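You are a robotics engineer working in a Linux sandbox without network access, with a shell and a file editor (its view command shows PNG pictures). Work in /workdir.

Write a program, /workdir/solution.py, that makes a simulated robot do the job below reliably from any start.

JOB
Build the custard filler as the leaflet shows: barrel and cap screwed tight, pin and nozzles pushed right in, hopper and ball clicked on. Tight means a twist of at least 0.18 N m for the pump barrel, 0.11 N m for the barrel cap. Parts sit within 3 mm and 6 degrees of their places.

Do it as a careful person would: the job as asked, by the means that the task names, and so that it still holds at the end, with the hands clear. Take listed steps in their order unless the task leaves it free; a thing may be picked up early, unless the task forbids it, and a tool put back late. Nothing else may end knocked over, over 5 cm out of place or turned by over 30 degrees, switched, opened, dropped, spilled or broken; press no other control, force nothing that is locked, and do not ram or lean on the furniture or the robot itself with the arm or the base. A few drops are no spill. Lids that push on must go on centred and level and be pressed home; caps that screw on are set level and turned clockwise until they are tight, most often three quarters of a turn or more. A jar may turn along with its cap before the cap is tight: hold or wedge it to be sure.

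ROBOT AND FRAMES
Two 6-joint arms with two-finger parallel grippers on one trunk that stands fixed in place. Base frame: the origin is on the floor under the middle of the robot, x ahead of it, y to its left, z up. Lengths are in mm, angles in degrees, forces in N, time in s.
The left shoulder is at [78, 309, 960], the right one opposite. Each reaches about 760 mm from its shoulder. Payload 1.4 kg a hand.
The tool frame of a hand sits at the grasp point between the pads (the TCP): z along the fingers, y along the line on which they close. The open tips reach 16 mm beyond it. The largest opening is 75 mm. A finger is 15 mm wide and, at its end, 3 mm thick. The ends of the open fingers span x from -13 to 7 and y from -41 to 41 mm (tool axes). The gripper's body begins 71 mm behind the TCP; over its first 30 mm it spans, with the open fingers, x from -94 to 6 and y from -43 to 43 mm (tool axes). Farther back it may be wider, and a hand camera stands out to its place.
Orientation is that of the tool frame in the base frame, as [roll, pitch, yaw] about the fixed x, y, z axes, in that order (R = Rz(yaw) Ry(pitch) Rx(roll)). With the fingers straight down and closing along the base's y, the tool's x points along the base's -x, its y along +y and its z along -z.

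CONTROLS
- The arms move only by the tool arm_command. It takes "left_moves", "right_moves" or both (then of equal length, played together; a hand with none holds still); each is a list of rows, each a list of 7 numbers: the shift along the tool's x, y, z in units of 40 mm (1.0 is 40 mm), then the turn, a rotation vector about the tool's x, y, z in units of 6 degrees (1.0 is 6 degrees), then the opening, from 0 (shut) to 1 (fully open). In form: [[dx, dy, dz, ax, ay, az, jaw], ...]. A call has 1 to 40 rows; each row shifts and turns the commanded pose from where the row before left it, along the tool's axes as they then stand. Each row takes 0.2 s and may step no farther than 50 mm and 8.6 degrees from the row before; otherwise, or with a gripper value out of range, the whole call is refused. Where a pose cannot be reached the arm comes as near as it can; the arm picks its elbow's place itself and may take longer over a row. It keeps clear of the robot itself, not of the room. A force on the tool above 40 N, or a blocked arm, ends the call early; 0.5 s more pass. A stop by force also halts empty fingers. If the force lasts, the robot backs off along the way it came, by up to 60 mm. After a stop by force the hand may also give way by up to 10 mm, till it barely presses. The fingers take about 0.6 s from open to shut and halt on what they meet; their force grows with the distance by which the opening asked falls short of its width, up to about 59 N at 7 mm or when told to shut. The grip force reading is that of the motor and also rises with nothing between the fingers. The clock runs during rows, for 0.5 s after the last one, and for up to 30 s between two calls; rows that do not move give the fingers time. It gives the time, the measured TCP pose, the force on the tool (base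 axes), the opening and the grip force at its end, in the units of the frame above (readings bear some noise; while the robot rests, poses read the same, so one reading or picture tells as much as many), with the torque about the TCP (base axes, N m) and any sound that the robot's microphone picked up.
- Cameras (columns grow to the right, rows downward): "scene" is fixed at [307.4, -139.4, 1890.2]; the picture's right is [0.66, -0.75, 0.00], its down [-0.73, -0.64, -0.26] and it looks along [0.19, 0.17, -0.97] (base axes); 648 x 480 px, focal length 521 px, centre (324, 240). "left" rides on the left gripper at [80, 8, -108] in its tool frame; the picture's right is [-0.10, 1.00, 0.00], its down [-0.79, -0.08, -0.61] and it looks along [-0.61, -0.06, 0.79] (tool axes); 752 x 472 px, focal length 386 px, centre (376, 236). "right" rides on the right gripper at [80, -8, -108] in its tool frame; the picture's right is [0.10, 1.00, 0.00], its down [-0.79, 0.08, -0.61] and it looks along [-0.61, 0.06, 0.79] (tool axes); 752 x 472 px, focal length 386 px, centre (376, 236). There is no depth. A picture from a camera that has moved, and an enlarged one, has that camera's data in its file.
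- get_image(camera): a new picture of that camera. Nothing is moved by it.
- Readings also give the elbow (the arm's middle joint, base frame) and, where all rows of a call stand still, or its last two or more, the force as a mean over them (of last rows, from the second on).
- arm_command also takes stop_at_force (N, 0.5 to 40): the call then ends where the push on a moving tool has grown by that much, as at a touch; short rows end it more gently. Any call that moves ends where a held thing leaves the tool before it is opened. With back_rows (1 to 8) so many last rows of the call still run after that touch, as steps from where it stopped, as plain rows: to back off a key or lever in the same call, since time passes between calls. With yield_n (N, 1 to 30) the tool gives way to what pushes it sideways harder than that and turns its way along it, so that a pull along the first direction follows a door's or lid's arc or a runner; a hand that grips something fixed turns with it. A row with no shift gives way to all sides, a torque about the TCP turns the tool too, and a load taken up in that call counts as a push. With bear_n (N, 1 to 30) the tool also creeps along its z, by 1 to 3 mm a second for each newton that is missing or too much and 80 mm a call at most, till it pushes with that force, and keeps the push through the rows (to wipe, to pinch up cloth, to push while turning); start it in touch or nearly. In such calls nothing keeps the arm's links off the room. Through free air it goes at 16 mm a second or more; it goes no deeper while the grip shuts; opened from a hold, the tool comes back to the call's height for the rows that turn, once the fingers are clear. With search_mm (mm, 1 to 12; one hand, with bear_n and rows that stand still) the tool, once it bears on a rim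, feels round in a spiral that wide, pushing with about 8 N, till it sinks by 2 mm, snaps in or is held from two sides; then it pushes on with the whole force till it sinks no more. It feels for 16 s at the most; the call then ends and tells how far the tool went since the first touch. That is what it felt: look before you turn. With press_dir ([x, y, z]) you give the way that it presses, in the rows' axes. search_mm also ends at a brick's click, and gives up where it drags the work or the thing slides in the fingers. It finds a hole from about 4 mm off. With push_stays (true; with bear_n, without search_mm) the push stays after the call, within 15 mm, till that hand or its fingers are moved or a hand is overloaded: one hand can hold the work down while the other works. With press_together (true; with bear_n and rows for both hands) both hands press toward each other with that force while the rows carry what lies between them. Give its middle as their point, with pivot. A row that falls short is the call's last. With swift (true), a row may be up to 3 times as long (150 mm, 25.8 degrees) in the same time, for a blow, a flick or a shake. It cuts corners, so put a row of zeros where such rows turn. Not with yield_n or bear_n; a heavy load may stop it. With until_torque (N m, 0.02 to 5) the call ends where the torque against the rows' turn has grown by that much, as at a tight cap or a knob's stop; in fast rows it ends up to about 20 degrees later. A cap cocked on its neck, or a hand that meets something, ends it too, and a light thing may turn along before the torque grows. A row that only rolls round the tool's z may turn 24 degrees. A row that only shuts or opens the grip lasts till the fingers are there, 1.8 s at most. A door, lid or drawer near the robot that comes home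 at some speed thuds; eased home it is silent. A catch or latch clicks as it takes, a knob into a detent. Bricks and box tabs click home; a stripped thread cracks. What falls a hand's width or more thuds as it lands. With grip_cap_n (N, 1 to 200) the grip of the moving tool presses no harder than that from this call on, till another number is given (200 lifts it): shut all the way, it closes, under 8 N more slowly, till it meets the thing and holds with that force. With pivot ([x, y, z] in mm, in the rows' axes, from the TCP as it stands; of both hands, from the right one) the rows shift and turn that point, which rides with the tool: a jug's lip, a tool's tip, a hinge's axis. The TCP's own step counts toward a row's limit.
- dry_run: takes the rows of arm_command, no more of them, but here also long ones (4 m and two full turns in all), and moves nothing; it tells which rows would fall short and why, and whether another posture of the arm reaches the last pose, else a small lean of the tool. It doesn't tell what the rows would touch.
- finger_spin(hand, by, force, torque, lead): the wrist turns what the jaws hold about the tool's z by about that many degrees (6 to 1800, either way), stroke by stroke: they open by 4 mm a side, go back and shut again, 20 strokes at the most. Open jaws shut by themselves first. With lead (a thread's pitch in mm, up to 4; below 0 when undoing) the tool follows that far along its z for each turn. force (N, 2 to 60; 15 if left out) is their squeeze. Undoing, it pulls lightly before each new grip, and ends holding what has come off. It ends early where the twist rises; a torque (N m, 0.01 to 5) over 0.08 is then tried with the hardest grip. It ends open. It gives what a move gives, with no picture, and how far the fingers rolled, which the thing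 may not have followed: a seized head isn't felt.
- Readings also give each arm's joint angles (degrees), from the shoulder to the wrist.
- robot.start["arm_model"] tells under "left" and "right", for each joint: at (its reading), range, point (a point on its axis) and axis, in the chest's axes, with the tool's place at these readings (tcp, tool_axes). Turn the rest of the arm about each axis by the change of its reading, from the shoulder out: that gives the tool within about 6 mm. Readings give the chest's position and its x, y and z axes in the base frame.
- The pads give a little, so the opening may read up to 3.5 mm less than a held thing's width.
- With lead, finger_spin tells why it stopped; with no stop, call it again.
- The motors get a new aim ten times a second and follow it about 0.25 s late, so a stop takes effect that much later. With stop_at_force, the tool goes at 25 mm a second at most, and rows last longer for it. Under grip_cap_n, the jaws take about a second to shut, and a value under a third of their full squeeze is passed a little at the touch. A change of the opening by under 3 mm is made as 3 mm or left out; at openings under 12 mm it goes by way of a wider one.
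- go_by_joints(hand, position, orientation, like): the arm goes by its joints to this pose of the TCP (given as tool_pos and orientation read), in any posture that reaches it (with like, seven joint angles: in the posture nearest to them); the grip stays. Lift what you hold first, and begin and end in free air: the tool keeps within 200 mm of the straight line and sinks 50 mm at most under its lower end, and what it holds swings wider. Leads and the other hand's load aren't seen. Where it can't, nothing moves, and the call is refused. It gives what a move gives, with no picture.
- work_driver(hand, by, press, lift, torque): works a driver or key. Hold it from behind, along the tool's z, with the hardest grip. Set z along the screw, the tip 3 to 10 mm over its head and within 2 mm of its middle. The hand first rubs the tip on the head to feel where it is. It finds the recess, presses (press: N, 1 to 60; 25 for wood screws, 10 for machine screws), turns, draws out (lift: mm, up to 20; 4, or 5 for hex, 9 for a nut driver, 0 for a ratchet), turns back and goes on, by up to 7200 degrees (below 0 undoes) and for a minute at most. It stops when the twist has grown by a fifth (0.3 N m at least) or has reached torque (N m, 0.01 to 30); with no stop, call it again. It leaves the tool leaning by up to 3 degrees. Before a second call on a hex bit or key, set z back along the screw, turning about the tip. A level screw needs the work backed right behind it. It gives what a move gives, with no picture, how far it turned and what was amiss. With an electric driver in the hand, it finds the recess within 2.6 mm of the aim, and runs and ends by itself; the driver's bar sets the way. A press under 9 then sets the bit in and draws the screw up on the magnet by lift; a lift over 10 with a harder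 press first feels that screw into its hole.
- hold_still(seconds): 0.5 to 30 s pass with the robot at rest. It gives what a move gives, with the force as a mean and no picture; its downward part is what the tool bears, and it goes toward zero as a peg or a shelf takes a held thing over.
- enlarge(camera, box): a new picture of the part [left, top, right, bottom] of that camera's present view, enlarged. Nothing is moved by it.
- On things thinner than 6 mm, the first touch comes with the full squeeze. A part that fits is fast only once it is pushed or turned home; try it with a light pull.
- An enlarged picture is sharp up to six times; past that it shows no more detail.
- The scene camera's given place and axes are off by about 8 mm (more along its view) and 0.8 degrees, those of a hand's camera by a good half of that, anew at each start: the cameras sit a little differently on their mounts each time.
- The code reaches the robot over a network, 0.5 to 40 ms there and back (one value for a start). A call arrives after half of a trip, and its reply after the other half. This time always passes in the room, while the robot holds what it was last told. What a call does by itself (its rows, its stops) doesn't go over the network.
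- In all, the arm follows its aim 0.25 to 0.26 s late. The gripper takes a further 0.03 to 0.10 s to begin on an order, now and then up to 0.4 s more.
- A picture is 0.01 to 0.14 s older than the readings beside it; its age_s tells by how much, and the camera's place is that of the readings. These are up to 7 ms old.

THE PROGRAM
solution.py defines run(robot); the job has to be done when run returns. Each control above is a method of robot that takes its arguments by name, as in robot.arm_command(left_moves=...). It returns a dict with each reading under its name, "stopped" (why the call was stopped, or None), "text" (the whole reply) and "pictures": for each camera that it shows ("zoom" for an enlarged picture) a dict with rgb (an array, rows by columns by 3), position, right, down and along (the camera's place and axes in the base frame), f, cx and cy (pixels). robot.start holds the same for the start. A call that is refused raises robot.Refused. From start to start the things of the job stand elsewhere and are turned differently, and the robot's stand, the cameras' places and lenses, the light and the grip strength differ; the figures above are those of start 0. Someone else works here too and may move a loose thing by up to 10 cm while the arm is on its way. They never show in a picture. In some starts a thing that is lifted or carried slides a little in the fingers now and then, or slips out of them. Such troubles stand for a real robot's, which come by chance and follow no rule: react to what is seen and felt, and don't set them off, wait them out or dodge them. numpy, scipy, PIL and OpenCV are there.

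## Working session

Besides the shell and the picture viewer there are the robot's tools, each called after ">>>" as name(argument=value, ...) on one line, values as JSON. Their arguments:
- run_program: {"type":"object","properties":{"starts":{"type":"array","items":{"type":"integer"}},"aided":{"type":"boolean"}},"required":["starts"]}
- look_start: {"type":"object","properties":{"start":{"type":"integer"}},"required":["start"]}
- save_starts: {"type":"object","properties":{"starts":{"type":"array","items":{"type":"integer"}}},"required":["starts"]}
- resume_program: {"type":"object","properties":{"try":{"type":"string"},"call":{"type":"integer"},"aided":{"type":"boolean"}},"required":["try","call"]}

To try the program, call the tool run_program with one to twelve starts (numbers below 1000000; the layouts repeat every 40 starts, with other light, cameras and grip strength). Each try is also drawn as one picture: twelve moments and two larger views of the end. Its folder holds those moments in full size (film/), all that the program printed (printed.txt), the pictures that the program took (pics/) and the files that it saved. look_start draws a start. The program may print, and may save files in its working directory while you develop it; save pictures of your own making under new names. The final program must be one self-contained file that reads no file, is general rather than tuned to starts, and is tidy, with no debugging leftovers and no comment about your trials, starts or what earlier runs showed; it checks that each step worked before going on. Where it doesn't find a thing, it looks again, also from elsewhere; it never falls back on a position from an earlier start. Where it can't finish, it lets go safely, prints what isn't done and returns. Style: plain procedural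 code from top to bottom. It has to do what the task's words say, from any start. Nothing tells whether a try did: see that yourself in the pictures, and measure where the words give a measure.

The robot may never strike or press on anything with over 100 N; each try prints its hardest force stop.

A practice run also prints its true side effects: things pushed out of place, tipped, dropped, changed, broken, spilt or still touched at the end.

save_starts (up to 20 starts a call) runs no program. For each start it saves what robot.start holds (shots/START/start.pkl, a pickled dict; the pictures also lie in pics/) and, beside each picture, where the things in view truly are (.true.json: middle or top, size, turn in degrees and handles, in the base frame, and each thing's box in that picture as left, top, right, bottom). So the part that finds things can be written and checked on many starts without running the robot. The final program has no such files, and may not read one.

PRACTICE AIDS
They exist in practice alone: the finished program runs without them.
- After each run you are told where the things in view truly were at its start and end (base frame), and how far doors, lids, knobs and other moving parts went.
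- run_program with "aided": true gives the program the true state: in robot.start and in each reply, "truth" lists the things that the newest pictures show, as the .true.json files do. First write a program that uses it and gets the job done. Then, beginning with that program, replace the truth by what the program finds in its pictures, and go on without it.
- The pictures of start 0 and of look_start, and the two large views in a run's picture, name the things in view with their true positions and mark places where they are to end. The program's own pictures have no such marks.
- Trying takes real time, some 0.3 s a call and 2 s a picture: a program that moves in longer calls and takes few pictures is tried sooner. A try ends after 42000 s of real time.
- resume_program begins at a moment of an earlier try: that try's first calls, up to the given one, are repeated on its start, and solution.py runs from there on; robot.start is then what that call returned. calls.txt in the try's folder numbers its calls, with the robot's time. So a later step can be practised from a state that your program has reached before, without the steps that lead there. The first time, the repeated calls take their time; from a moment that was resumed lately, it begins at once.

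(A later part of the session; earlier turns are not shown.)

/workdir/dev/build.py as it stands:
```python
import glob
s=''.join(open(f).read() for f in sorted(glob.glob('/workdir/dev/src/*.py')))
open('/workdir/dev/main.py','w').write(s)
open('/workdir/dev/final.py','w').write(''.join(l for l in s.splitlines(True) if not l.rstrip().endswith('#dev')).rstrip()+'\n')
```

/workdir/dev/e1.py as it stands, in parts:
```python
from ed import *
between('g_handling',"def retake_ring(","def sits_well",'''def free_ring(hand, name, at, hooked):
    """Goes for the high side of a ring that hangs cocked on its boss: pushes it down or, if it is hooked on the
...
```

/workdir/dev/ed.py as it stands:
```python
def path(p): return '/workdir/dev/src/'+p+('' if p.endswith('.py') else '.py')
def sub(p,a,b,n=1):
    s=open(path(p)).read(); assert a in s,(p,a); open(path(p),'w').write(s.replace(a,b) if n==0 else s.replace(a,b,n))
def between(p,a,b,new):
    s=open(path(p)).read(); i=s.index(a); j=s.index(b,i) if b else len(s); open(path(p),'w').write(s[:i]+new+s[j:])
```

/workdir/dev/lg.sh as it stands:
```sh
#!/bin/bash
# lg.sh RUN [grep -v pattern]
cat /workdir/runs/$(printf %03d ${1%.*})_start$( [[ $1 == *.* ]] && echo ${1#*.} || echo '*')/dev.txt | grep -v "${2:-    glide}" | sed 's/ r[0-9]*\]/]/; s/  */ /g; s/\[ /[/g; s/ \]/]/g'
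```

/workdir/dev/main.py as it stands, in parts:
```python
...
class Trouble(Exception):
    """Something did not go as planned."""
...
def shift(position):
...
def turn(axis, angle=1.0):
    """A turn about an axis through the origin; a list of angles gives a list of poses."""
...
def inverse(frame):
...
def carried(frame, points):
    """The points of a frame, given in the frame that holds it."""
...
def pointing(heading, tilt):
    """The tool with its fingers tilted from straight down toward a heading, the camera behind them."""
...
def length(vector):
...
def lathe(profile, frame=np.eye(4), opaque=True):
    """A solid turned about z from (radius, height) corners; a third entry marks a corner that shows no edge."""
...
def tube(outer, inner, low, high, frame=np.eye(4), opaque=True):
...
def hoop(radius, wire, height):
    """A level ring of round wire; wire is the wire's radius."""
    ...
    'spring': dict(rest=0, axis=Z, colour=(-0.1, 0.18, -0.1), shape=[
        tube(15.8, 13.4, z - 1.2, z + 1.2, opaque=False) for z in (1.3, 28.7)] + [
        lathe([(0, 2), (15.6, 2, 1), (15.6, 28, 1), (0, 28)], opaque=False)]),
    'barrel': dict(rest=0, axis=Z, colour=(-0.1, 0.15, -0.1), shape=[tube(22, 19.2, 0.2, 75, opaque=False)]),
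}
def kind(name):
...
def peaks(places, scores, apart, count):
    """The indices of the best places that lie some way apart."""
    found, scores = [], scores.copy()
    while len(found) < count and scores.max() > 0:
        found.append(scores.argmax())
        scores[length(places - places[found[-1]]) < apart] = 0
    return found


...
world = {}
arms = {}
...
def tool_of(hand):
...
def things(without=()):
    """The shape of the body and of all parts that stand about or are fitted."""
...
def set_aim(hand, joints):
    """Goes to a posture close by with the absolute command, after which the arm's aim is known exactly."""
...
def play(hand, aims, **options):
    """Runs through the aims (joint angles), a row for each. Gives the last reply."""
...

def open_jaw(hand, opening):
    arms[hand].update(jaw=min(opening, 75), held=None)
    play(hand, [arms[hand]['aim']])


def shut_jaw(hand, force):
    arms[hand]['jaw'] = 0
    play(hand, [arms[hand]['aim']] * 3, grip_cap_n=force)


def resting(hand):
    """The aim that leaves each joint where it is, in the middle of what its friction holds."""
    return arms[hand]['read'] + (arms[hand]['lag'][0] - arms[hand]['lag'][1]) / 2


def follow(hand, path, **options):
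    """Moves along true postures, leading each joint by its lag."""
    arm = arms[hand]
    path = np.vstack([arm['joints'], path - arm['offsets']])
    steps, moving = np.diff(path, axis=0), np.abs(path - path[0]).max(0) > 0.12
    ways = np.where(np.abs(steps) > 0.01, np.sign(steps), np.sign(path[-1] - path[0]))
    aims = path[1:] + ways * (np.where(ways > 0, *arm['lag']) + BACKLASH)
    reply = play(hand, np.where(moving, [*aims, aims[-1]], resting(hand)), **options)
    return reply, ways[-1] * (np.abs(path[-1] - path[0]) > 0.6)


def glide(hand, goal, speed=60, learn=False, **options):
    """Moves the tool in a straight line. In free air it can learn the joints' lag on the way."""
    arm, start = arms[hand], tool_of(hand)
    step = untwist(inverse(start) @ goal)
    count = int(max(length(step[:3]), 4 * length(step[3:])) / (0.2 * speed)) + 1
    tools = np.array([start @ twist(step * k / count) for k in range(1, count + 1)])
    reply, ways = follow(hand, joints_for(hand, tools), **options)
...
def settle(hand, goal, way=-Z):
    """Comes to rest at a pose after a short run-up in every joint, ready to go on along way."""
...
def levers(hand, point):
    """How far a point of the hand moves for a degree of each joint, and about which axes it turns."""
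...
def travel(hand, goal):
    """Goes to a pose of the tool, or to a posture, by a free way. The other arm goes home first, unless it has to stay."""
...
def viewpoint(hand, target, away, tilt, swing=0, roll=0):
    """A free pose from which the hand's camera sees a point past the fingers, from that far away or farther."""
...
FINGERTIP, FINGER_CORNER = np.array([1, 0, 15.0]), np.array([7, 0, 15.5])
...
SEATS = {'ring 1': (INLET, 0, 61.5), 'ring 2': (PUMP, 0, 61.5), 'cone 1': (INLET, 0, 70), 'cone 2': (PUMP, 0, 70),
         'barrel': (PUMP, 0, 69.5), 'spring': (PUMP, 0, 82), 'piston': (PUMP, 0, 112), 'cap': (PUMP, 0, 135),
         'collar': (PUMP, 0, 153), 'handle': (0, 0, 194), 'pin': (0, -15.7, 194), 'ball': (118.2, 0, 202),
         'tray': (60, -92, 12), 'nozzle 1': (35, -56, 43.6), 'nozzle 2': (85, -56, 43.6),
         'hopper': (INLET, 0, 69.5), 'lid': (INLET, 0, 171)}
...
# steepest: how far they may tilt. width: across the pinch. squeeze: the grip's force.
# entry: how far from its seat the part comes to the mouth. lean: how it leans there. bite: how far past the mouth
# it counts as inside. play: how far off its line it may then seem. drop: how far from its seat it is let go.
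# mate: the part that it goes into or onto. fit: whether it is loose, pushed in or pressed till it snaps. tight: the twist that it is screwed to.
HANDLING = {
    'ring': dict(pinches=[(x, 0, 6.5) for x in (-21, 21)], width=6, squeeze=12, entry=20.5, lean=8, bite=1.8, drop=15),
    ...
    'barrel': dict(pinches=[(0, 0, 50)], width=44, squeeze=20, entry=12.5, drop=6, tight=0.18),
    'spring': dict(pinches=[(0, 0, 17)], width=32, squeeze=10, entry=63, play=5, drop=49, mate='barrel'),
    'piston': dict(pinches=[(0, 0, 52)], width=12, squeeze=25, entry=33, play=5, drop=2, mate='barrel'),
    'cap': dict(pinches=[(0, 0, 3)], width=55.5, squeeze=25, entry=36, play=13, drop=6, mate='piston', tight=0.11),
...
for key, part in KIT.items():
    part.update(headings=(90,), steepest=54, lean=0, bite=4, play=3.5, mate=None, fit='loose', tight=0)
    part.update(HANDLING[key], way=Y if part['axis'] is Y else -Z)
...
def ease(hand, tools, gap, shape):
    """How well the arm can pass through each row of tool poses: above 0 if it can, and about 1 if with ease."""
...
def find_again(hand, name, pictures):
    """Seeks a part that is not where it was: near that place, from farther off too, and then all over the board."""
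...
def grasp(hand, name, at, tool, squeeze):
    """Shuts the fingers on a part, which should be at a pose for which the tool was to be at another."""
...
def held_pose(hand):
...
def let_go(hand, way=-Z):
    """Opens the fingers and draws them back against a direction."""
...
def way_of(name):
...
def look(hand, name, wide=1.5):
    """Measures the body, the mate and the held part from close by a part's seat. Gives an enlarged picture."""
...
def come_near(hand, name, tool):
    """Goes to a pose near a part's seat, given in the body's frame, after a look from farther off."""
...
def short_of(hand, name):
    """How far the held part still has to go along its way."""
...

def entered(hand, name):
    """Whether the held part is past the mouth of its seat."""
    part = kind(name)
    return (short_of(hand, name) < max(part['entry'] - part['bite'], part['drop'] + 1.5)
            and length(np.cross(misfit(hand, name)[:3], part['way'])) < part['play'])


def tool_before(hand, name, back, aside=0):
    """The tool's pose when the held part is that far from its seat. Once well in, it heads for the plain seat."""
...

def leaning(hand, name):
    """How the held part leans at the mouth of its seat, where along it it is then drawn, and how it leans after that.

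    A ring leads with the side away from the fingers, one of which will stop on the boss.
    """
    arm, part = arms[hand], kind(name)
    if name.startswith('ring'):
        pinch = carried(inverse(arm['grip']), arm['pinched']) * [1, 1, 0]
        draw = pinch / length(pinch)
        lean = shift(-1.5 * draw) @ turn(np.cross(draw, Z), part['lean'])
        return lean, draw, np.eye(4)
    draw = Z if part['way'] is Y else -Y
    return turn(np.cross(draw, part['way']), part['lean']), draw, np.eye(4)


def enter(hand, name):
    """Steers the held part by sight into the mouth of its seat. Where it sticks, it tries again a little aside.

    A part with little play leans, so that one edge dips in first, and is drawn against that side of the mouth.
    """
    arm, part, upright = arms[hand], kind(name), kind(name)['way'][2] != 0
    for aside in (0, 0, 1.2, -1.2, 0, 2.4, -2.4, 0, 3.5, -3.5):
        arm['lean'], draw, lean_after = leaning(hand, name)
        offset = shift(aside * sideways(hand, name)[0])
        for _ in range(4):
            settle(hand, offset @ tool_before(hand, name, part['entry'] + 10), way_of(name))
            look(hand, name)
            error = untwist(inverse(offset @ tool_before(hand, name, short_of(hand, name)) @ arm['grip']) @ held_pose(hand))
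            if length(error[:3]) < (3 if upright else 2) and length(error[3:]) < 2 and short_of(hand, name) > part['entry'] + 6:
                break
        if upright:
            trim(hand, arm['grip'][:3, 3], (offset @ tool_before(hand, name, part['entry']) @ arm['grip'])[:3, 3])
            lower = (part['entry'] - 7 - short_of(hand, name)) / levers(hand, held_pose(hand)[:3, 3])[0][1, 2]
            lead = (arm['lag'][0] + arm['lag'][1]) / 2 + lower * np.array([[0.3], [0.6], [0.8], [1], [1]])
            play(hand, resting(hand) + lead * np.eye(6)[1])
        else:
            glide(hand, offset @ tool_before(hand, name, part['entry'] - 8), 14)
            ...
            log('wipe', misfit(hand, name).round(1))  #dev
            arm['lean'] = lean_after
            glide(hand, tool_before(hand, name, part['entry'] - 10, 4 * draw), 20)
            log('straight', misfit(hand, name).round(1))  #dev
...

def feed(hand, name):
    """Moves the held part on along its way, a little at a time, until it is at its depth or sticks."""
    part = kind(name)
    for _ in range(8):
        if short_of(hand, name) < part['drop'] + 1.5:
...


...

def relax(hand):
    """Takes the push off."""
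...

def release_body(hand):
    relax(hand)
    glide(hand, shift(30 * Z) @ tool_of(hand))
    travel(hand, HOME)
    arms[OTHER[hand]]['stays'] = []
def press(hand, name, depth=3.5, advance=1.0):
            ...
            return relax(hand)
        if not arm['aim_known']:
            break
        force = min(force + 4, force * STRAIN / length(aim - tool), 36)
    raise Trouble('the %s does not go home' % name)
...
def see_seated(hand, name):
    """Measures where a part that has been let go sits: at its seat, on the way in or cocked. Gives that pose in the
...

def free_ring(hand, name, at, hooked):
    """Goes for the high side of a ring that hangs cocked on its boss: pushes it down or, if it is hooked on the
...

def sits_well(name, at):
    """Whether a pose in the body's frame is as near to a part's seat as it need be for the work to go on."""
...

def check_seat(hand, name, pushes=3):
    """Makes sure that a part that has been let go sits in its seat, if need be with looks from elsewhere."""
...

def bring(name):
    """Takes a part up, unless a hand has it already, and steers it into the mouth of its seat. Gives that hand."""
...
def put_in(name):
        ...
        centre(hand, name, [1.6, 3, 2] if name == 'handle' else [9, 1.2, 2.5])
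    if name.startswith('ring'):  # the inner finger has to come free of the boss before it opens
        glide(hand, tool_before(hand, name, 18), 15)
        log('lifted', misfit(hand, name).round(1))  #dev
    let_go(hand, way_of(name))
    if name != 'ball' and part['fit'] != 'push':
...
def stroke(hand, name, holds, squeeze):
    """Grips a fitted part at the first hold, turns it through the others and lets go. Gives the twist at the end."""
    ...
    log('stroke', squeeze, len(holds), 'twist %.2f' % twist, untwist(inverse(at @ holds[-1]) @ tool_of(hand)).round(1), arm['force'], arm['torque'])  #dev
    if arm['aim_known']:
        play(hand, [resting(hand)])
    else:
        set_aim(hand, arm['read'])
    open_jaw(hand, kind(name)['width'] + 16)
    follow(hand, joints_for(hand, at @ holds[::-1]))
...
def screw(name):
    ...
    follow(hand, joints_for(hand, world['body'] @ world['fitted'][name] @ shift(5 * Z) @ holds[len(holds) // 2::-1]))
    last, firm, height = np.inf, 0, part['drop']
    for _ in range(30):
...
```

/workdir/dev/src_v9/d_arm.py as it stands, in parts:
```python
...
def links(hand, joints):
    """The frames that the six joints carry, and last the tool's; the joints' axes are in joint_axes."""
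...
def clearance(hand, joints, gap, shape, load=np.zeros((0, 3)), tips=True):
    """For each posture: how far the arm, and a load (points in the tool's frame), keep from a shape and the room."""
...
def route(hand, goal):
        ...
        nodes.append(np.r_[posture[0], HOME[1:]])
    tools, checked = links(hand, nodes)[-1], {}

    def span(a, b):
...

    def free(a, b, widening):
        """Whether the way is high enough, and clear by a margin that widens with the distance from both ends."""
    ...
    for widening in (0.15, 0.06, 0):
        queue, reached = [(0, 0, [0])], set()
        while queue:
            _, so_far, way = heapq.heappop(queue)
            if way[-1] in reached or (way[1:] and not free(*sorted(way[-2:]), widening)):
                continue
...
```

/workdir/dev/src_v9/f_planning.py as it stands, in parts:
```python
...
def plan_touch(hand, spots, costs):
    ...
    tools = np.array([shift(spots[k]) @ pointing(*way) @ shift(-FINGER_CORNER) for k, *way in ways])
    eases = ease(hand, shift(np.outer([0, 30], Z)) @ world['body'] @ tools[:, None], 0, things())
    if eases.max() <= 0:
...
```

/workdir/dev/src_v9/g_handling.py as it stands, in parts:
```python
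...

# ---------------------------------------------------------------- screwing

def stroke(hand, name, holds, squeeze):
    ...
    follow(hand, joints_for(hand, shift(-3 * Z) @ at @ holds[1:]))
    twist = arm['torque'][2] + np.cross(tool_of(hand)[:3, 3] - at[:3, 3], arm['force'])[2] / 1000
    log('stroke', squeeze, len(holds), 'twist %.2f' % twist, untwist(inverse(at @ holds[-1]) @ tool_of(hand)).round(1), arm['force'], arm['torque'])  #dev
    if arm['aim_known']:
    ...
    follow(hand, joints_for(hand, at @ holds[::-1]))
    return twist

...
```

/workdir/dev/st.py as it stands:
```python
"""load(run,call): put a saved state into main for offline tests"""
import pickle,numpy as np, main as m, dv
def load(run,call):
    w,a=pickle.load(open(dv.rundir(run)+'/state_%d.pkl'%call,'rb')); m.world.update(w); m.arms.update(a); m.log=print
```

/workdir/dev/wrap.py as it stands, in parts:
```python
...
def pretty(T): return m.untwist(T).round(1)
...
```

```bash
cd /workdir/dev; for s in 7 10 17; do echo == $s; ./lg.sh 59.$s | grep "stroke\|SEATED barrel\|SEATED cap" | cut -c1-110; done
```

```text
== 7
[383 528s] SEATED barrel 0.6 [0.7 -0.4 7.3 0.1 -0.1 0.] verr [1.1 -0.4 1.4]
[393 537s] SEATED barrel 0.66 [-0.1 -0.2 6.7 -0.1 0.9 0.] verr [1. -0.1 0.8]
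[396 544s] stroke 13.5 15 twist 0.07 [2.8 0.3 -0.2 -0.2 0.5 0.8] [-4.1 -3.5 0.7] [0.24 0.08 0.04]
[402 551s] SEATED barrel 0.65 [2.5 1.1 7.4 -0.3 0.8 0.] verr [3.5 1.3 1.5]
[405 559s] stroke 23.4 4 twist 0.02 [1.3 -0. 2.3 -0.3 -0.5 0.3] [2.7 -0.5 -0.2] [0.01 0.2 0.01]
[411 563s] SEATED barrel 0.64 [0.6 -0.1 6.2 0.5 0.8 0.] verr [1.7 -0.5 0.3]
[414 573s] stroke 13.5 15 twist 0.06 [6.9 -0.8 4.8 -0.3 0.6 0.5] [-2.1 -2.4 -0.9] [0.22 -0.1 0.05]
[420 580s] SEATED barrel 0.65 [1. -0.3 5.6 -0.1 1. 0.] verr [2.1 -0.2 0.7]
[423 587s] stroke 13.5 15 twist 0.11 [1.4 -1. -1.4 -0.3 0.5 1.2] [-3.8 -3.7 2.4] [0.32 -0.02 0.08]
[429 594s] SEATED barrel 0.65 [2.3 0.8 5.5 -0.3 0.9 0.] verr [3.4 1. 1.6]
[432 602s] stroke 23.4 4 twist 0.04 [2.1 0.1 0.8 -0.3 -0.2 0.] [2.3 0.1 0.7] [-0.1 0.17 0.03]
[438 606s] SEATED barrel 0.65 [0.4 -0. 4.6 0.5 0.9 0.] verr [1.5 -0.4 0.7]
[441 616s] stroke 13.5 15 twist 0.03 [2. -1.3 0.5 -0.6 -0.1 0.8] [-3.5 -2.4 2.2] [0.16 0.01 0.02]
[447 623s] SEATED barrel 0.67 [0.6 -0. 3.9 -0.2 1.1 0.] verr [1.8 0.1 1.]
[450 630s] stroke 13.5 15 twist 0.11 [3.4 -1.1 -0.3 -0.4 0.4 1.2] [-4.7 -3.3 1.] [0.29 -0.02 0.09]
[456 637s] SEATED barrel 0.66 [2.6 0.8 5.9 0.2 0.6 0.] verr [3.5 0.7 3.]
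[459 645s] stroke 23.4 4 twist 0.08 [2.2 0.3 1.2 -0.6 -0.2 0.3] [1.3 -2. 0.6] [0. 0.02 0.06]
[465 649s] SEATED barrel 0.65 [0.4 0. 3. 0.6 0.9 0.] verr [1.5 -0.4 1.1]
[468 659s] stroke 13.5 15 twist 0.05 [2.7 -1.1 1.5 -0.6 0.2 0.5] [-1.9 -1.8 1.4] [0.24 0.07 0.04]
[474 666s] SEATED barrel 0.59 [3.1 0.8 2.8 -0.1 -0.5 0.] verr [3.3 0.8 0.9]
[477 674s] stroke 23.4 4 twist 0.14 [2. -1. 2.8 -0.3 -0.3 -0.] [6.4 0.6 0.1] [-0.01 0.41 0.11]
[483 678s] SEATED barrel 0.66 [0.3 -0. 2.1 0.4 0.8 0.] verr [1.4 -0.3 0.2]
[486 688s] stroke 13.5 15 twist 0.10 [2.4 -1. 0.5 -0.5 0.4 0.8] [-4.2 -2.5 0.1] [0.26 -0.13 0.09]
[492 695s] SEATED barrel 0.62 [-1. -0.2 0.3 -0.1 -0.7 -0.] verr [-1. -0.2 -0.6]
[495 702s] stroke 23.4 4 twist 0.00 [3.1 2. 0.4 -1.2 -0.1 -0.] [2. -0.6 2.2] [-0.09 0.02 -0.01]
[501 707s] SEATED barrel 0.66 [0.4 0.1 1.3 0.6 1. 0.] verr [1.6 -0.4 0.4]
[504 717s] stroke 13.5 15 twist 0.30 [-0.1 -0.9 4.2 -1. -0.7 -1.1] [1.3 -1.6 -0.5] [0.06 0. 0.29]
[510 724s] SEATED barrel 0.63 [1.1 0. 1.1 -0.1 0.6 0.] verr [2. 0.1 1.2]
[513 731s] stroke 13.5 15 twist 0.35 [7.1 -1.8 1.7 -1.2 1. -0.9] [-2.1 -3.2 -0.1] [0.17 0.03 0.32]
[519 738s] SEATED barrel 0.62 [3.2 0.9 1.7 0.3 -0.4 0.] verr [3.4 0.7 1.8]
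[522 746s] stroke 23.4 4 twist 0.28 [-0.5 -1.3 3.7 -0.8 -1.4 -1.2] [6.2 1. -0.7] [0.16 0.2 0.26]
[528 750s] SEATED barrel 0.68 [0.5 0.1 1.1 0.8 1.1 0.] verr [1.7 -0.4 1.2]
[531 761s] stroke 13.5 15 twist 0.18 [6.6 -2.2 -6.8 -0.8 2.1 -1.2] [-9.2 -4. 5.5] [0.12 -0.03 0.16]
[537 767s] SEATED barrel 0.67 [-1.3 -0.4 0.4 0. 1.1 0.] verr [-0.1 -0.5 0.5]
[540 776s] stroke 23.4 4 twist 0.38 [5.3 2.5 -3.5 -1.5 0.1 -0.7] [0.4 -2.4 2.4] [-0.04 0.08 0.35]
[546 780s] SEATED barrel 0.68 [0.3 0.1 1. 0.8 1.1 0.] verr [1.5 -0.4 1.1]
[549 785s] stroke 23.4 4 twist 0.36 [-0.2 -0.3 2.8 -1. -1.1 -0.9] [4.8 0.3 -0.2] [0.12 0.21 0.34]
[555 789s] SEATED barrel 0.68 [0.4 0.1 1. 0.7 1.1 0.] verr [1.6 -0.4 1.1]
== 10
[290 409s] SEATED barrel 0.55 [-0.1 -2.2 4.2 -6.1 0.2 -0.] verr [0.3 1.7 -1.9]
[295 415s] SEATED barrel 0.51 [-0.7 -1.2 4.6 -1.5 1.1 0.] verr [0.3 -0.3 -1.3]
[306 432s] SEATED barrel 0.57 [-1. -0.3 6.3 -0.3 1. -0.] verr [-0.1 -0.3 0.4]
[309 440s] stroke 13.5 16 twist 0.09 [2.8 -1.3 6.4 -0.1 -0.2 0.] [0.7 -2.2 0.3] [0.02 -0.09 0.08]
[315 447s] SEATED barrel 0.58 [-0.6 -0.2 5.8 -0.4 0.9 -0.] verr [0.3 -0.1 -0.1]
[318 455s] stroke 13.5 16 twist 0.04 [0.5 -1.3 4.4 0. -0.3 -0.1] [-1.7 -2.1 -0.8] [-0.13 -0.14 0.03]
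[324 461s] SEATED barrel 0.58 [-1. -0.3 4.8 -0.2 1. -0.] verr [-0.1 -0.3 -0.1]
[327 469s] stroke 13.5 16 twist 0.10 [2. -1. 4.9 0.4 -0. 0.2] [-1.1 -2.2 -0.4] [0.04 -0.11 0.09]
[333 476s] SEATED barrel 0.6 [-0.9 -0.3 4.1 -0.3 0.9 -0.] verr [-0. -0.3 0.2]
[336 484s] stroke 13.5 16 twist 0.07 [2.8 -0.9 6.2 0.2 -0.2 0.] [-1. -3.1 -0.1] [0.05 -0.18 0.06]
[342 490s] SEATED barrel 0.6 [-1.3 -0.4 3.3 -0.3 1. -0.] verr [-0.4 -0.4 0.4]
[345 498s] stroke 13.5 16 twist 0.00 [1.9 -0.6 4.3 0.2 -0.1 -0.] [-0.4 -2.1 -0.7] [0.03 -0.03 -0.01]
[351 505s] SEATED barrel 0.6 [-1.1 -0.3 2.6 -0.3 0.9 -0.] verr [-0.2 -0.3 -0.3]
[354 512s] stroke 13.5 16 twist 0.02 [-0.3 -0.9 2.4 0.2 -0.2 0.1] [-3.5 -2.9 1.3] [0.07 -0.06 0.01]
[360 519s] SEATED barrel 0.58 [-1.9 -0.4 1.2 0.4 0.5 -0.] verr [-1.3 -0.8 -0.7]
[363 527s] stroke 13.5 16 twist 0.07 [3.8 -0.9 6. -0.1 0.1 0.] [0.3 -1.9 0.2] [-0.06 0.01 0.06]
[369 534s] SEATED barrel 0.63 [-0.7 -0.2 1.2 -0.1 0.7 -0.] verr [0. -0.3 0.3]
[372 542s] stroke 23.4 4 twist 0.09 [4.4 -1.6 3.7 0.1 0.2 -0.1] [2.6 -0.1 0.5] [-0.18 -0.08 0.07]
[378 546s] SEATED barrel 0.61 [1.1 -0.5 1.9 0.5 0.9 0.] verr [2. -1. 1.]
[381 558s] stroke 13.5 16 twist 0.13 [5.1 -2.1 1.1 0.1 1.1 -0.2] [-4.7 -4.3 2.4] [0.13 0. 0.11]
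[387 564s] SEATED barrel 0.66 [-1.1 -0.2 0.1 0.1 0.5 -0.] verr [-0.5 -0.4 0.2]
[390 574s] stroke 23.4 4 twist 0.32 [-0.4 -2. 7.9 -0.2 -1.4 -1.1] [6.2 1. 0.2] [0.14 0.14 0.3]
[396 578s] SEATED barrel 0.64 [-0. -0. 0. 0. -0.9 -0.] verr [-0.3 -0.2 0.1]
[399 583s] stroke 23.4 4 twist 0.45 [-1.4 -0.8 7.9 -0.9 -1.6 -1.8] [6.5 0.5 -2.2] [0.09 0.12 0.44]
[405 587s] SEATED barrel 0.61 [0.6 -0.2 0.4 0.1 -0.8 0.] verr [0.3 -0.5 0.5]
[566 779s] SEATED cap 0.57 [-0.4 -0.2 5.9 -0.2 -0.2 -0.] verr [-0.2 -0.4 -0.]
[577 799s] SEATED cap 0.52 [-4.7 -1.1 4.6 1.2 -3.6 -0.] verr [-4.9 -1.5 -1.3]
[580 807s] stroke 8.25 16 twist 0.07 [1.5 0.4 4.6 -0.3 -0.6 -0.3] [0.8 -1.9 0.] [-0.01 -0.05 0.06]
[586 814s] SEATED cap 0.54 [-2.4 0.9 5.5 0.5 -0.9 -0.] verr [-2.3 0.6 0.6]
[589 822s] stroke 14.3 4 twist 0.04 [-2.1 -1.4 1.3 0.3 -0.9 -0.3] [1.8 -0.6 1.4] [0.01 0.01 0.03]
[595 826s] SEATED cap 0.63 [-1.7 1.5 5.1 0.4 -1.4 -0.] verr [-1.7 1.3 0.2]
[598 838s] stroke 8.25 16 twist 0.11 [0.9 -1. 1.3 0.1 -0.4 0.] [-2. -2.2 -0.3] [0.08 -0.04 0.1]
[604 845s] SEATED cap 0.64 [-0.2 0.6 4.1 0.2 -1.7 -0.] verr [-0.2 0.4 0.2]
[607 853s] stroke 8.25 16 twist 0.09 [2.1 -0.3 4.1 -0.2 -0.1 -0.3] [-0.4 -1. -1.] [-0.02 -0.06 0.08]
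[613 860s] SEATED cap 0.59 [-0.5 0.9 3.6 0.5 -2.1 -0.] verr [-0.6 0.7 -0.3]
[616 867s] stroke 8.25 16 twist 0.05 [-1. -0. 2.4 0.1 -0.7 -0.1] [-0.4 -1.1 -0.7] [-0.07 0.01 0.04]
[622 874s] SEATED cap 0.62 [-0.1 0.7 2.8 0.3 -1.8 -0.] verr [-0.1 0.5 -0.1]
[625 882s] stroke 8.25 16 twist 0.09 [0.8 -0. 3.8 0.1 -0.4 -0.2] [-0.4 -2.3 1.] [0.04 -0.07 0.08]
[631 888s] SEATED cap 0.61 [0.1 0.8 1.9 0.6 -2.2 -0.] verr [0. 0.5 -0.]
[634 896s] stroke 8.25 16 twist 0.05 [-2. 0. 2.4 -0.1 -0.5 -0.1] [-1.5 -2.6 0.3] [0.09 -0.03 0.04]
[640 903s] SEATED cap 0.69 [-2.7 0.5 1.4 0.3 -1.5 -0.] verr [-2.6 0.3 0.5]
[643 911s] stroke 8.25 16 twist 0.10 [0.4 -0.2 4.4 0.2 -0.3 0.1] [1. -1.8 0.4] [0.01 0.01 0.09]
[649 918s] SEATED cap 0.63 [0.2 0.8 0.3 0.7 -2.2 -0.] verr [0.1 0.5 -0.6]
[652 926s] stroke 14.3 4 twist 0.07 [-3.6 -1.5 4.1 0.3 -1. -0.6] [2. -0.5 1.5] [-0.06 0. 0.06]
[658 931s] SEATED cap 0.66 [-1. 1. 0.7 -0.7 -1. -0.] verr [-0.8 0.9 0.7]
[661 942s] stroke 8.25 16 twist 0.15 [-5.3 -0.8 4.7 0.3 -0.9 -0.8] [-0.2 -2.9 -0.5] [-0.05 -0.05 0.15]
[667 949s] SEATED cap 0.56 [0.7 0.7 -0.5 0.4 -1.4 -0.] verr [0.7 0.4 -0.4]
[670 957s] stroke 14.3 4 twist 0.33 [-5.2 -1.8 7.1 -0.3 -1.7 -1.9] [5.4 -0.2 0.2] [0.04 0.15 0.33]
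[676 962s] SEATED cap 0.68 [-1.4 1.4 0. -0.6 -1. -0.] verr [-1.3 1.3 0.1]
[679 967s] stroke 14.3 4 twist 0.26 [-5.1 -0.5 6.8 -0.6 -1.6 -1.9] [2.4 0.3 0.8] [-0.04 -0.04 0.26]
[685 971s] SEATED cap 0.65 [-2. -0.1 0.3 -0.3 -0.6 -0.] verr [-1.8 -0.2 0.4]
== 17
[317 437s] SEATED barrel 0.62 [-0.3 0.1 6.5 -0.1 -0.1 -0.] verr [0. 0.6 0.6]
[327 450s] SEATED barrel 0.62 [-1.3 -0.4 6.2 -0.2 0.9 -0.] verr [-0.4 0.2 0.3]
[330 457s] stroke 13.5 16 twist 0.05 [-4.1 -1.6 1.6 0.6 -1.1 0.4] [-4.5 -0.9 1.8] [0.32 -0.15 0.04]
[336 464s] SEATED barrel 0.61 [-2.4 -0.7 5.1 -0.2 1.1 -0.] verr [-1.3 -0.1 -0.8]
[339 471s] stroke 13.5 16 twist 0.05 [-0.8 -0.8 3.4 -0.1 -0.6 0.1] [-0.5 -2.7 -0.4] [0.15 -0.01 0.04]
[345 478s] SEATED barrel 0.63 [-2. -0.7 4.5 -0.2 1.1 -0.] verr [-1. -0. -0.4]
[348 485s] stroke 13.5 16 twist -0.00 [-3.3 -1. 2.1 0.4 -0.9 0.3] [-7.4 0.9 3.8] [0.19 -0.19 -0.01]
[354 491s] SEATED barrel 0.63 [-2. -0.7 3.7 -0.2 1.1 -0.] verr [-1. -0.1 -0.2]
[357 499s] stroke 13.5 16 twist 0.06 [-1.2 -1.2 2.6 -0.1 -0.5 0.] [-2.4 -0.4 -0.1] [0.06 -0.14 0.05]
[363 506s] SEATED barrel 0.62 [-1.7 -0.5 3.1 -0.2 1.1 -0.] verr [-0.6 0.1 0.2]
[366 513s] stroke 13.5 16 twist 0.02 [-3.1 -1.3 2.3 0.5 -0.9 0.6] [-5.4 0.6 3.9] [0.23 -0.18 0.02]
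[372 520s] SEATED barrel 0.63 [-2.2 -0.8 2.2 -0.2 1.2 -0.] verr [-1.1 -0.2 -0.7]
[375 527s] stroke 13.5 16 twist 0.01 [0.1 -1.1 2.1 -0.3 -0.3 -0.] [-2.9 -0.6 -0.1] [0.1 -0.25 0.]
[381 534s] SEATED barrel 0.63 [-1.7 -0.5 1.4 0.2 0.8 -0.] verr [-0.9 -0.2 -0.5]
[384 542s] stroke 13.5 16 twist -0.00 [-1. -1.3 2.7 0.2 -1. 0.5] [-1. -1.4 0.7] [0.08 -0.16 -0.01]
[390 548s] SEATED barrel 0.63 [-2.5 -0.9 0.5 -0.1 0.9 -0.] verr [-1.5 -0.4 -0.4]
[393 556s] stroke 13.5 16 twist 0.14 [-0.7 -0.6 1.5 0. -0.4 -0.] [-7. 0.4 3.7] [0.3 -0.21 0.12]
[399 562s] SEATED barrel 0.69 [-2.2 -0.5 -0.4 0.5 0.3 -0.] verr [-1.7 -0.4 -0.3]
[402 571s] stroke 23.4 4 twist 0.58 [-5.9 -3.1 3.7 -0.7 -1.4 -2.6] [8.3 -5.7 0.] [0.36 0.01 0.55]
[408 575s] SEATED barrel 0.7 [0.9 -0.3 1.1 0.4 0.7 0.] verr [1.7 -0.1 1.2]
[411 580s] stroke 23.4 4 twist 0.58 [-3.1 -0.6 4.5 -1.2 -0.9 -2.4] [6.3 -3.7 0.] [0.31 0.06 0.57]
[417 584s] SEATED barrel 0.65 [0.9 -0.3 0.8 0.2 -0.1 0.] verr [1.2 0. 0.9]
[544 736s] SEATED cap 0.58 [-0.9 1.4 5.6 -0.4 -0.4 -0.] verr [0. 1.2 -0.3]
[554 746s] SEATED cap 0.69 [-1.6 0.2 6.7 0.2 -0.2 -0.] verr [-0.6 -0.1 0.8]
[557 753s] stroke 8.25 16 twist 0.04 [-1.1 -0.9 3.7 0.4 -0.8 0.2] [1.7 -2.7 0.3] [0.01 -0.07 0.03]
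[563 760s] SEATED cap 0.63 [-0.9 0. 6.3 -0. 0.2 -0.] verr [0.2 -0.2 1.4]
[566 767s] stroke 8.25 16 twist 0.09 [-0.6 -1.3 3.9 0.2 -0.7 -0.1] [2.1 -2.7 -4.3] [0.03 -0.05 0.08]
[572 774s] SEATED cap 0.62 [-0.6 0.3 5.4 -0. 0.3 -0.] verr [0.4 0. 1.5]
[575 781s] stroke 8.25 16 twist 0.02 [-0.2 -1.1 2. -0.1 -0.7 -0.] [-1.6 -0.5 0.1] [-0.02 -0.07 0.01]
[581 788s] SEATED cap 0.67 [-1.8 0.2 4.6 0.1 0.1 -0.] verr [-0.7 -0.1 0.7]
[584 796s] stroke 8.25 16 twist 0.04 [-1. -1.6 3.8 0.4 -0.8 0.] [-1.4 -2.4 -0.3] [0.06 -0.01 0.03]
[590 802s] SEATED cap 0.65 [-1.5 0.3 3.6 0.1 -0. -0.] verr [-1.2 -0.7 0.7]
[593 810s] stroke 8.25 16 twist 0.07 [-0.8 -1.7 3.7 0.3 -0.6 0.3] [0.6 -2.6 0.6] [0.02 -0.08 0.06]
[599 816s] SEATED cap 0.67 [-2.2 0.3 3.1 0.2 -0.3 -0.] verr [-1.9 -0.7 1.2]
[602 824s] stroke 8.25 16 twist 0.09 [-1.6 -1.5 4.1 0.2 -1.3 0.2] [-0.3 -1.9 -2.3] [-0.01 -0.08 0.08]
[608 830s] SEATED cap 0.61 [-1. 0.1 2.7 0. -0.1 -0.] verr [-0.7 -0.8 1.8]
[611 838s] stroke 8.25 16 twist 0.04 [-0.9 -0.9 2.4 -0. -0.7 0.1] [-0.2 -1.3 -0.6] [0. -0.1 0.03]
[617 844s] SEATED cap 0.66 [-2.7 0.3 1.6 0.2 -0.5 -0.] verr [-2.4 -0.7 0.7]
[620 852s] stroke 8.25 16 twist 0.09 [-1. -1.5 1.8 -0.6 -0.6 -0.4] [0.2 -2. 0.6] [0.01 -0.04 0.08]
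[626 858s] SEATED cap 0.59 [-0.5 0.2 1.1 0.1 -0.4 -0.] verr [-0.2 -0.8 1.2]
[629 865s] stroke 8.25 16 twist -0.01 [-4.5 -5.2 3.4 -32.6 -1.2 -25.3] [1.3 -0.4 -0.2] [0.07 0. -0.02]
[635 872s] SEATED cap 0.59 [0.1 0.2 0.7 0.1 -0.5 -0.] verr [0.4 -0.8 0.8]
[638 878s] stroke 8.25 16 twist 0.03 [-5.5 -4.6 3.7 -30.4 -1.5 -23.1] [0.8 -0.6 -1.] [0.05 0.02 0.03]
[644 886s] SEATED cap 0.61 [1. 0.4 0.2 0.2 -0.4 0.] verr [1.3 -0.6 0.3]
[647 894s] stroke 14.3 4 twist 0.28 [-6.5 -2.3 2.2 0.1 -1.5 -1.9] [3.5 -2.1 0.3] [0.06 0.04 0.27]
[653 899s] SEATED cap 0.6 [2.1 -0.5 -0.7 0.2 -1.3 0.] verr [2.2 -1.5 -0.6]
[656 904s] stroke 14.3 4 twist 0.41 [-0.9 -0.6 0.7 -0.5 -0.3 -1.6] [2. -2.5 -1.3] [0.04 0.11 0.39]
[662 908s] SEATED cap 0.68 [2. -0.6 -0.8 -0.1 0. 0.] verr [2.3 -1.5 -0.7]
```

```bash
cd /workdir/dev; cat > e.py <<'EOF'
from ed import *
# 1 relax before opening
sub('d_arm','''def open_jaw(hand, opening):
    arms[hand].update(jaw=min(opening, 75), held=None)
    play(hand, [arms[hand]['aim']])


def shut_jaw(hand, force):
    arms[hand]['jaw'] = 0
    play(hand, [arms[hand]['aim']] * 3, grip_cap_n=force)


def resting(hand):
    """The aim that leaves each joint where it is, in the middle of what its friction holds."""
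    return arms[hand]['read'] + (arms[hand]['lag'][0] - arms[hand]['lag'][1]) / 2
''','''def resting(hand):
    """The aim that leaves each joint where it is, in the middle of what its friction holds."""
    return arms[hand]['read'] + (arms[hand]['lag'][0] - arms[hand]['lag'][1]) / 2


def relax(hand):
    """Takes any push off."""
    arm = arms[hand]
    play(hand, np.linspace(arm['aim'], resting(hand), 8 if np.abs(arm['aim'] - arm['read']).max() > 5 else 2)[1:])


def open_jaw(hand, opening):
    if arms[hand]['held']:
        relax(hand)
    arms[hand].update(jaw=min(opening, 75), held=None)
    play(hand, [arms[hand]['aim']])


def shut_jaw(hand, force):
    arms[hand]['jaw'] = 0
    play(hand, [arms[hand]['aim']] * 3, grip_cap_n=force)
''')
between('g_handling','def relax(hand):','def release_body','')
sub('g_handling','''    if arm['aim_known']:
        play(hand, [resting(hand)])
    else:
        set_aim(hand, arm['read'])
''','''    if not arm['aim_known']:
        set_aim(hand, arm['read'])
''')
# 2 ring
between('g_handling','def leaning(hand, name):','def enter','''def leaning(hand, name):
    """How the held part leans at the mouth of its seat, the way that it is then drawn, and where it is set straight.

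    A ring leads with the side away from the fingers, and ends with the inner finger on top of the boss.
    """
    arm, part = arms[hand], kind(name)
    if name.startswith('ring'):
        pinch = carried(inverse(arm['grip']), arm['pinched']) * [1, 1, 0]
        draw = pinch / length(pinch)
        return shift(-1.5 * draw) @ turn(np.cross(draw, Z), part['lean']), draw, (part['entry'] - 8.5, -3 * draw)
    draw = Z if part['way'] is Y else -Y
    return turn(np.cross(draw, part['way']), part['lean']), draw, (part['entry'] - 10, 4 * draw)


''')
sub('g_handling',"for aside in (0, 0, 1.2, -1.2, 0, 2.4, -2.4, 0, 3.5, -3.5):\n        arm['lean'], draw, lean_after = leaning(hand, name)",
 "for aside in part['step'] * np.array([0, 0, 1, -1, 0, 2, -2, 0, 3, -3]):\n        arm['lean'], draw, straight = leaning(hand, name)")
sub('g_handling',"""            arm['lean'] = lean_after
            glide(hand, tool_before(hand, name, part['entry'] - 10, 4 * draw), 20)""","""            arm['lean'] = np.eye(4)
            glide(hand, tool_before(hand, name, *straight), 20)""")
sub('g_handling',"""            lower = (part['entry'] - 7 - short_of(hand, name)) / levers(hand, held_pose(hand)[:3, 3])[0][1, 2]
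""","""            depth = part['entry'] - max(7, part['bite'] + 3)
            lower = (depth - short_of(hand, name)) / levers(hand, held_pose(hand)[:3, 3])[0][1, 2]
""")
between('g_handling',"    if name.startswith('ring'):  # the inner finger has","    let_go(hand, way_of(name))","")
between('g_handling','def free_ring','def sits_well','''def reach_down(hand, name, tools, merits, gap):
    """Comes down with open fingers to the best of some poses at a part's seat. Gives it, and the pose above it."""
    eases = ease(hand, shift(np.outer([0, 40], Z)) @ world['body'] @ tools[:, None], gap, things([name]))
    if eases.max() <= 0:
        raise Trouble('there is no room for the hand at the %s' % name)
    tool = tools[np.argmax(np.where(eases > 0, eases + merits - tools[:, 2, 2], -99))]
    over = shift((SEATS[name][2] + kind(name)['entry'] + 30 - tool[2, 3]) * Z) @ tool
    open_jaw(hand, gap)
    come_near(hand, name, shift(10 * Z) @ over)
    settle(hand, world['body'] @ over)
    look(hand, name)
    glide(hand, world['body'] @ tool, 30)
    return world['body'] @ tool, world['body'] @ over


def push_ring(hand, name, high):
    """Pushes a ring that hangs cocked on its boss down, with a finger on each side and both toward its high side."""
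    ways = np.array([pointing(heading, tilt) for heading in range(0, 360, 10) for tilt in (6, 18, 30, 42)])
    across = np.cross(ways[:, :3, 1], Z)
    spots = SEATS[name] + Z + 7 * np.clip(2 * across @ high, -1, 1)[:, None] * across
    _, over = reach_down(hand, name, shift(spots) @ ways @ shift(-FINGER_CORNER), 2 * np.abs(ways[:, :3, 1] @ high), 39)
    log('ring push', high.round(1), pretty(inverse(world['body']) @ tool_of(hand)), carried(inverse(world['body'] @ shift(SEATS[name])) @ tool_of(hand), FINGER_CORNER).round(1))  #dev
    glide(hand, over)


def retake_ring(hand, name, high):
    """Takes a ring that is hooked on the top of its boss up again, by its high side."""
    part = kind(name)
    level = shift(SEATS[name] + (part['drop'] + 1) * Z - 2 * high)
    tools = (level @ part['turns'][:, None] @ part['grasps']).reshape(-1, 4, 4)
    tool, over = reach_down(hand, name, tools, ((tools @ [*FINGERTIP, 1])[:, :3] - level[:3, 3]) @ high / 4, 24)
    if grasp(hand, name, world['body'] @ level, tool, part['squeeze']):
        del world['fitted'][name]
    else:
        open_jaw(hand, 24)
    glide(hand, over)


''')
between('g_handling','def check_seat','def bring','''def inspect(hand, name):
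    """How a part that has been let go sits, if need be seen from elsewhere too: its pose in the body's frame, or None."""
    seen, seat = None, carried(world['body'], SEATS[name] + kind(name)['middle'])
    for view in (None, (190, 30), (190, 20, 30), (190, 40, -30)):
        tool = view and viewpoint(hand, seat, *view)
        if tool is not None:
            open_jaw(hand, 75)
            travel(hand, tool)
        elif view:
            continue
        at = see_seated(hand, name)
        if at is not None and (sits_well(name, at) or seen is not None and length(at[:3, 3] - seen[:3, 3]) < 2):
            return at
        seen = seen if at is None else at
    return seen


def check_seat(hand, name):
    """Makes sure that a part that has been let go sits in its seat. One that does not is counted as loose again."""
    at = inspect(hand, name)
    for pushes in range(8 * name.startswith('ring')):
        if at is None or sits_well(name, at) or length(at[:2, 3] - SEATS[name][:2]) > 10:
            break
        high = -at[:3, 2] * [1, 1, 0] / (length(at[:2, 2]) + 1e-6)
        if pushes >= 2 and at[2, 3] + 18 * length(at[:2, 2]) > SEATS[name][2] + 17.5:
            retake_ring(hand, name, high)
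        else:
            push_ring(hand, name, high)
        if arms[hand]['held'] or pushes == 7:
            raise Trouble('the %s hangs on its boss' % name)
        at = inspect(hand, name)
    if at is not None and sits_well(name, at):
        world['fitted'][name] = at
        return
    del world['fitted'][name]
    world['loose'][name] = world['body'] @ (shift(SEATS[name]) if at is None else at)
    if at is None:
        find_again(hand, name, [])
    raise Trouble('the %s does not sit right' % name)


''')
# 3 spring
sub('b_kit' if 'tube(15.8' in open(path('b_kit')).read() else 'a_geometry',"""shape=[
        tube(15.8, 13.4, z - 1.2, z + 1.2, opaque=False) for z in (1.3, 28.7)] + [
        lathe([(0, 2), (15.6, 2, 1), (15.6, 28, 1), (0, 28)], opaque=False)]),""","""shape=[
        hoop(14.8, 1.2, 1.2), hoop(14.8, 1.2, 28.8), lathe([(0, 2), (15.8, 2, 1), (15.8, 28, 1), (0, 28)], opaque=False)]),""")
sub('f_planning',"squeeze=10, entry=63, play=5, drop=49, mate='barrel'),","squeeze=10, entry=63, bite=8, play=8, step=2.8, drop=49,\n                   mate='barrel'),")
sub('f_planning',"squeeze=25, entry=33, play=5, drop=2,","squeeze=25, entry=33, play=5, step=2, drop=2,")
sub('f_planning',"lean=0, bite=4, play=3.5,","lean=0, bite=4, play=3.5, step=1.2,")
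between('f_planning',"# entry: how far","HANDLING = {","""# entry: how far from its seat the part comes to the mouth. lean: how it leans there. step: how far aside it tries
# if it sticks there. bite: how far past the mouth it counts as inside. play: how far off its line it may then seem.
# drop: how far from its seat it is let go. mate: the part that it goes into or onto.
# fit: whether it is loose, pushed in or pressed till it snaps. tight: the twist that it is screwed to.
""")
sub('g_handling',"""        feed(hand, name)
    if part['fit'] == 'snap'""","""        feed(hand, name)
    if part['fit'] == 'loose' and short_of(hand, name) > part['drop'] + 6:
        raise Trouble('the %s sticks on its way in' % name)
    if part['fit'] == 'snap'""")
# 4
sub('c_vision',"scores.max() > 0:","scores.max(initial=0) > 0:")
# 7
between('g_handling',"    last, firm, height = np.inf","    glide(hand, shift(30 * Z) @ tool_of(hand))\n    if firm < 2","""    turned, firm, twist, height, last = 0, 0, 0, part['drop'], np.inf
    for _ in range(30):
        at = see_seated(hand, name)
        if at is not None:
            world['fitted'][name], height = at, at[2, 3] - SEATS[name][2]
        if firm >= 2:
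            break
        stalled = height < 0.4 or height > last - 0.01 * len(holds)
        if twist > part['tight'] + 0.04 or stalled and (turned > 600 or height < 1.5):
            twist, last = stroke(hand, name, middle, 130 * part['tight']), np.inf
            firm = firm + 1 if twist > part['tight'] + 0.12 else 0
        else:
            twist, last = stroke(hand, name, holds, 75 * part['tight']), height
            turned, firm = turned + 6 * (len(holds) - 1), 0
""")
EOF
python3 e.py && python3 build.py && python3 -c "import main" && grep -n "def twist" main.py; python3 t_route.py
```

```text
53:def twist(numbers):
[-105. -114.   58.  -24.  136.    9.] [ 24.  25. 123.   2.  60. -40.] [ 41.  31.  72.  51. 111.  37.] [36.   22.94]
[36. 36. 36. 36. 36. 36. 36. 36. 24. 23.] [277. 252. 227. 201. 176. 151. 127. 104.  82.  62.]
[36. 36. 36. 36. 36. 36. 36. 36. 19.  1.] [277. 256. 235. 214. 194. 174. 154. 136. 118. 102.]
[ 36.  36.  36.  36.  36.  36.  36.  33.   9. -17.] [277. 261. 246. 231. 216. 202. 188. 175. 163. 152.]
there is no free way for the left arm
[-105. -114.   58.  -24.  136.    9.] [ 24.  24. 123.   2.  60. -40.] [ 40.  32.  72.  51. 110.  37.] [36.  21.9]
[36. 36. 36. 36. 36. 36. 36. 36. 25. 22.] [280. 255. 230. 204. 178. 153. 128. 105.  82.  62.]
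[36. 36. 36. 36. 36. 36. 36. 36. 20.  2.] [280. 259. 238. 217. 196. 176. 156. 137. 119. 102.]
[ 36.  36.  36.  36.  36.  36.  36.  32.   8. -16.] [280. 264. 249. 233. 218. 204. 190. 176. 164. 152.]
there is no free way for the left arm
```

```bash
cd /workdir/dev; cat > e.py <<'EOF'
from ed import *
s=open(path('g_handling')).read()
i=s.index('# ---------------------------------------------------------------- screwing')
import re
t=s[i:]
t=t.replace("twist = arm['torque']","torque = arm['torque']").replace("'twist %.2f' % twist","'twist %.2f' % torque").replace("return twist","return torque").replace("firm, twist, height","firm, torque, height").replace("if twist >","if torque >").replace("twist, last =","torque, last =")
open(path('g_handling'),'w').write(s[:i]+t)
between('f_planning',"    eases = ease(hand, shift(np.outer([0, 30], Z)) @ world['body'] @ tools[:, None], 0, things())","\n\nVERBOSE","""    eases, overhead = (ease(hand, shift(np.outer(heights, Z)) @ world['body'] @ tools[:, None], 0, things())
                       for heights in ([0, 30], [70, 110]))
    if eases.max() <= 0:
        raise Trouble('there is no room for the %s hand on the body' % hand)
    worths = eases + 0.3 * overhead.clip(-1, 1) - [costs[k] + tilt / 300 for k, _, tilt in ways]
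    return tools[np.argmax(np.where(eases > 0, worths, -9))]
""")
between('d_arm',"    def free(a, b, widening):","        queue, reached","""    def free(a, b, widening, climb):
        \"\"\"Whether the way climbs enough from both ends, and is clear by a margin that widens with the distance from them.\"\"\"
        joints = np.linspace(nodes[a], nodes[b], int(span(a, b) / 18) + 2)
        points = links(hand, joints)[-1][:, :3, 3]
        offsets = points[:, None] - ends[:, :3, 3]
        if any(points[:, 2] < np.minimum(cruise, (ends[:, 2, 3] - 15 + climb * length(offsets[..., :2])).min(1))):
            return False
        if (a, b) not in gaps:
            gaps[a, b] = clearance(hand, joints, arm['gap'], shape, load)
        return all(gaps[a, b] >= np.minimum(26, (end_room - 2 + widening * length(offsets)).min(1)))

    for demands in ((0.15, 0.6), (0.06, 0.6), (0.06, 0.25), (0, 0.25)):
""")
sub('d_arm',"not free(*sorted(way[-2:]), widening))","not free(*sorted(way[-2:]), *demands))")
sub('d_arm',"tools, checked = links(hand, nodes)[-1], {}","tools, gaps = links(hand, nodes)[-1], {}")
EOF
python3 e.py && python3 build.py && sed -i "s/for r,c in .*/for r,c in (('59.10',851),('59.10',923),('58.3',759),('58.5',1000),('55.1',1209)):/" t_route.py && time python3 t_route.py | grep -v "^\[ *[0-9-]*\. .*\] \[[0-9. ]*\]$"; grep -n "torque" src/g_handling.py
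```

```text
route [[-20.  -8. 101.  79.  90.  -1.]
 [ 17.  22. 125.   5.  56. -47.]
 [ 24.  25. 123.   2.  60. -40.]]
route [[-20.  -8. 100.  80.  90.  -0.]
 [ 17.  22. 126.   5.  56. -47.]
 [ 24.  24. 123.   2.  60. -40.]]
route [[-20.  -9. 102.  80.  90.  -0.]
 [ 16.  51.  73.  57.  89.  35.]]
route [[-20.  -9. 101.  81.  90.   0.]
 [ 14.  51.  70.  59.  91.  30.]]
route [[-20.  -9. 100.  80.  90.  -0.]
 [ 17.  48.  76.  56.  90.  44.]]
546:    torque = arm['torque'][2] + np.cross(tool_of(hand)[:3, 3] - at[:3, 3], arm['force'])[2] / 1000
547:    log('stroke', squeeze, len(holds), 'twist %.2f' % torque, untwist(inverse(at @ holds[-1]) @ tool_of(hand)).round(1), arm['force'], arm['torque'])  #dev
552:    return torque
562:    turned, firm, torque, height, last = 0, 0, 0, part['drop'], np.inf
570:        if torque > part['tight'] + 0.04 or stalled and (turned > 600 or height < 1.5):
571:            torque, last = stroke(hand, name, middle, 130 * part['tight']), np.inf
572:            firm = firm + 1 if torque > part['tight'] + 0.12 else 0
574:            torque, last = stroke(hand, name, holds, 75 * part['tight']), height
real	0m17.324s
user	0m19.771s
sys	0m0.181s
```

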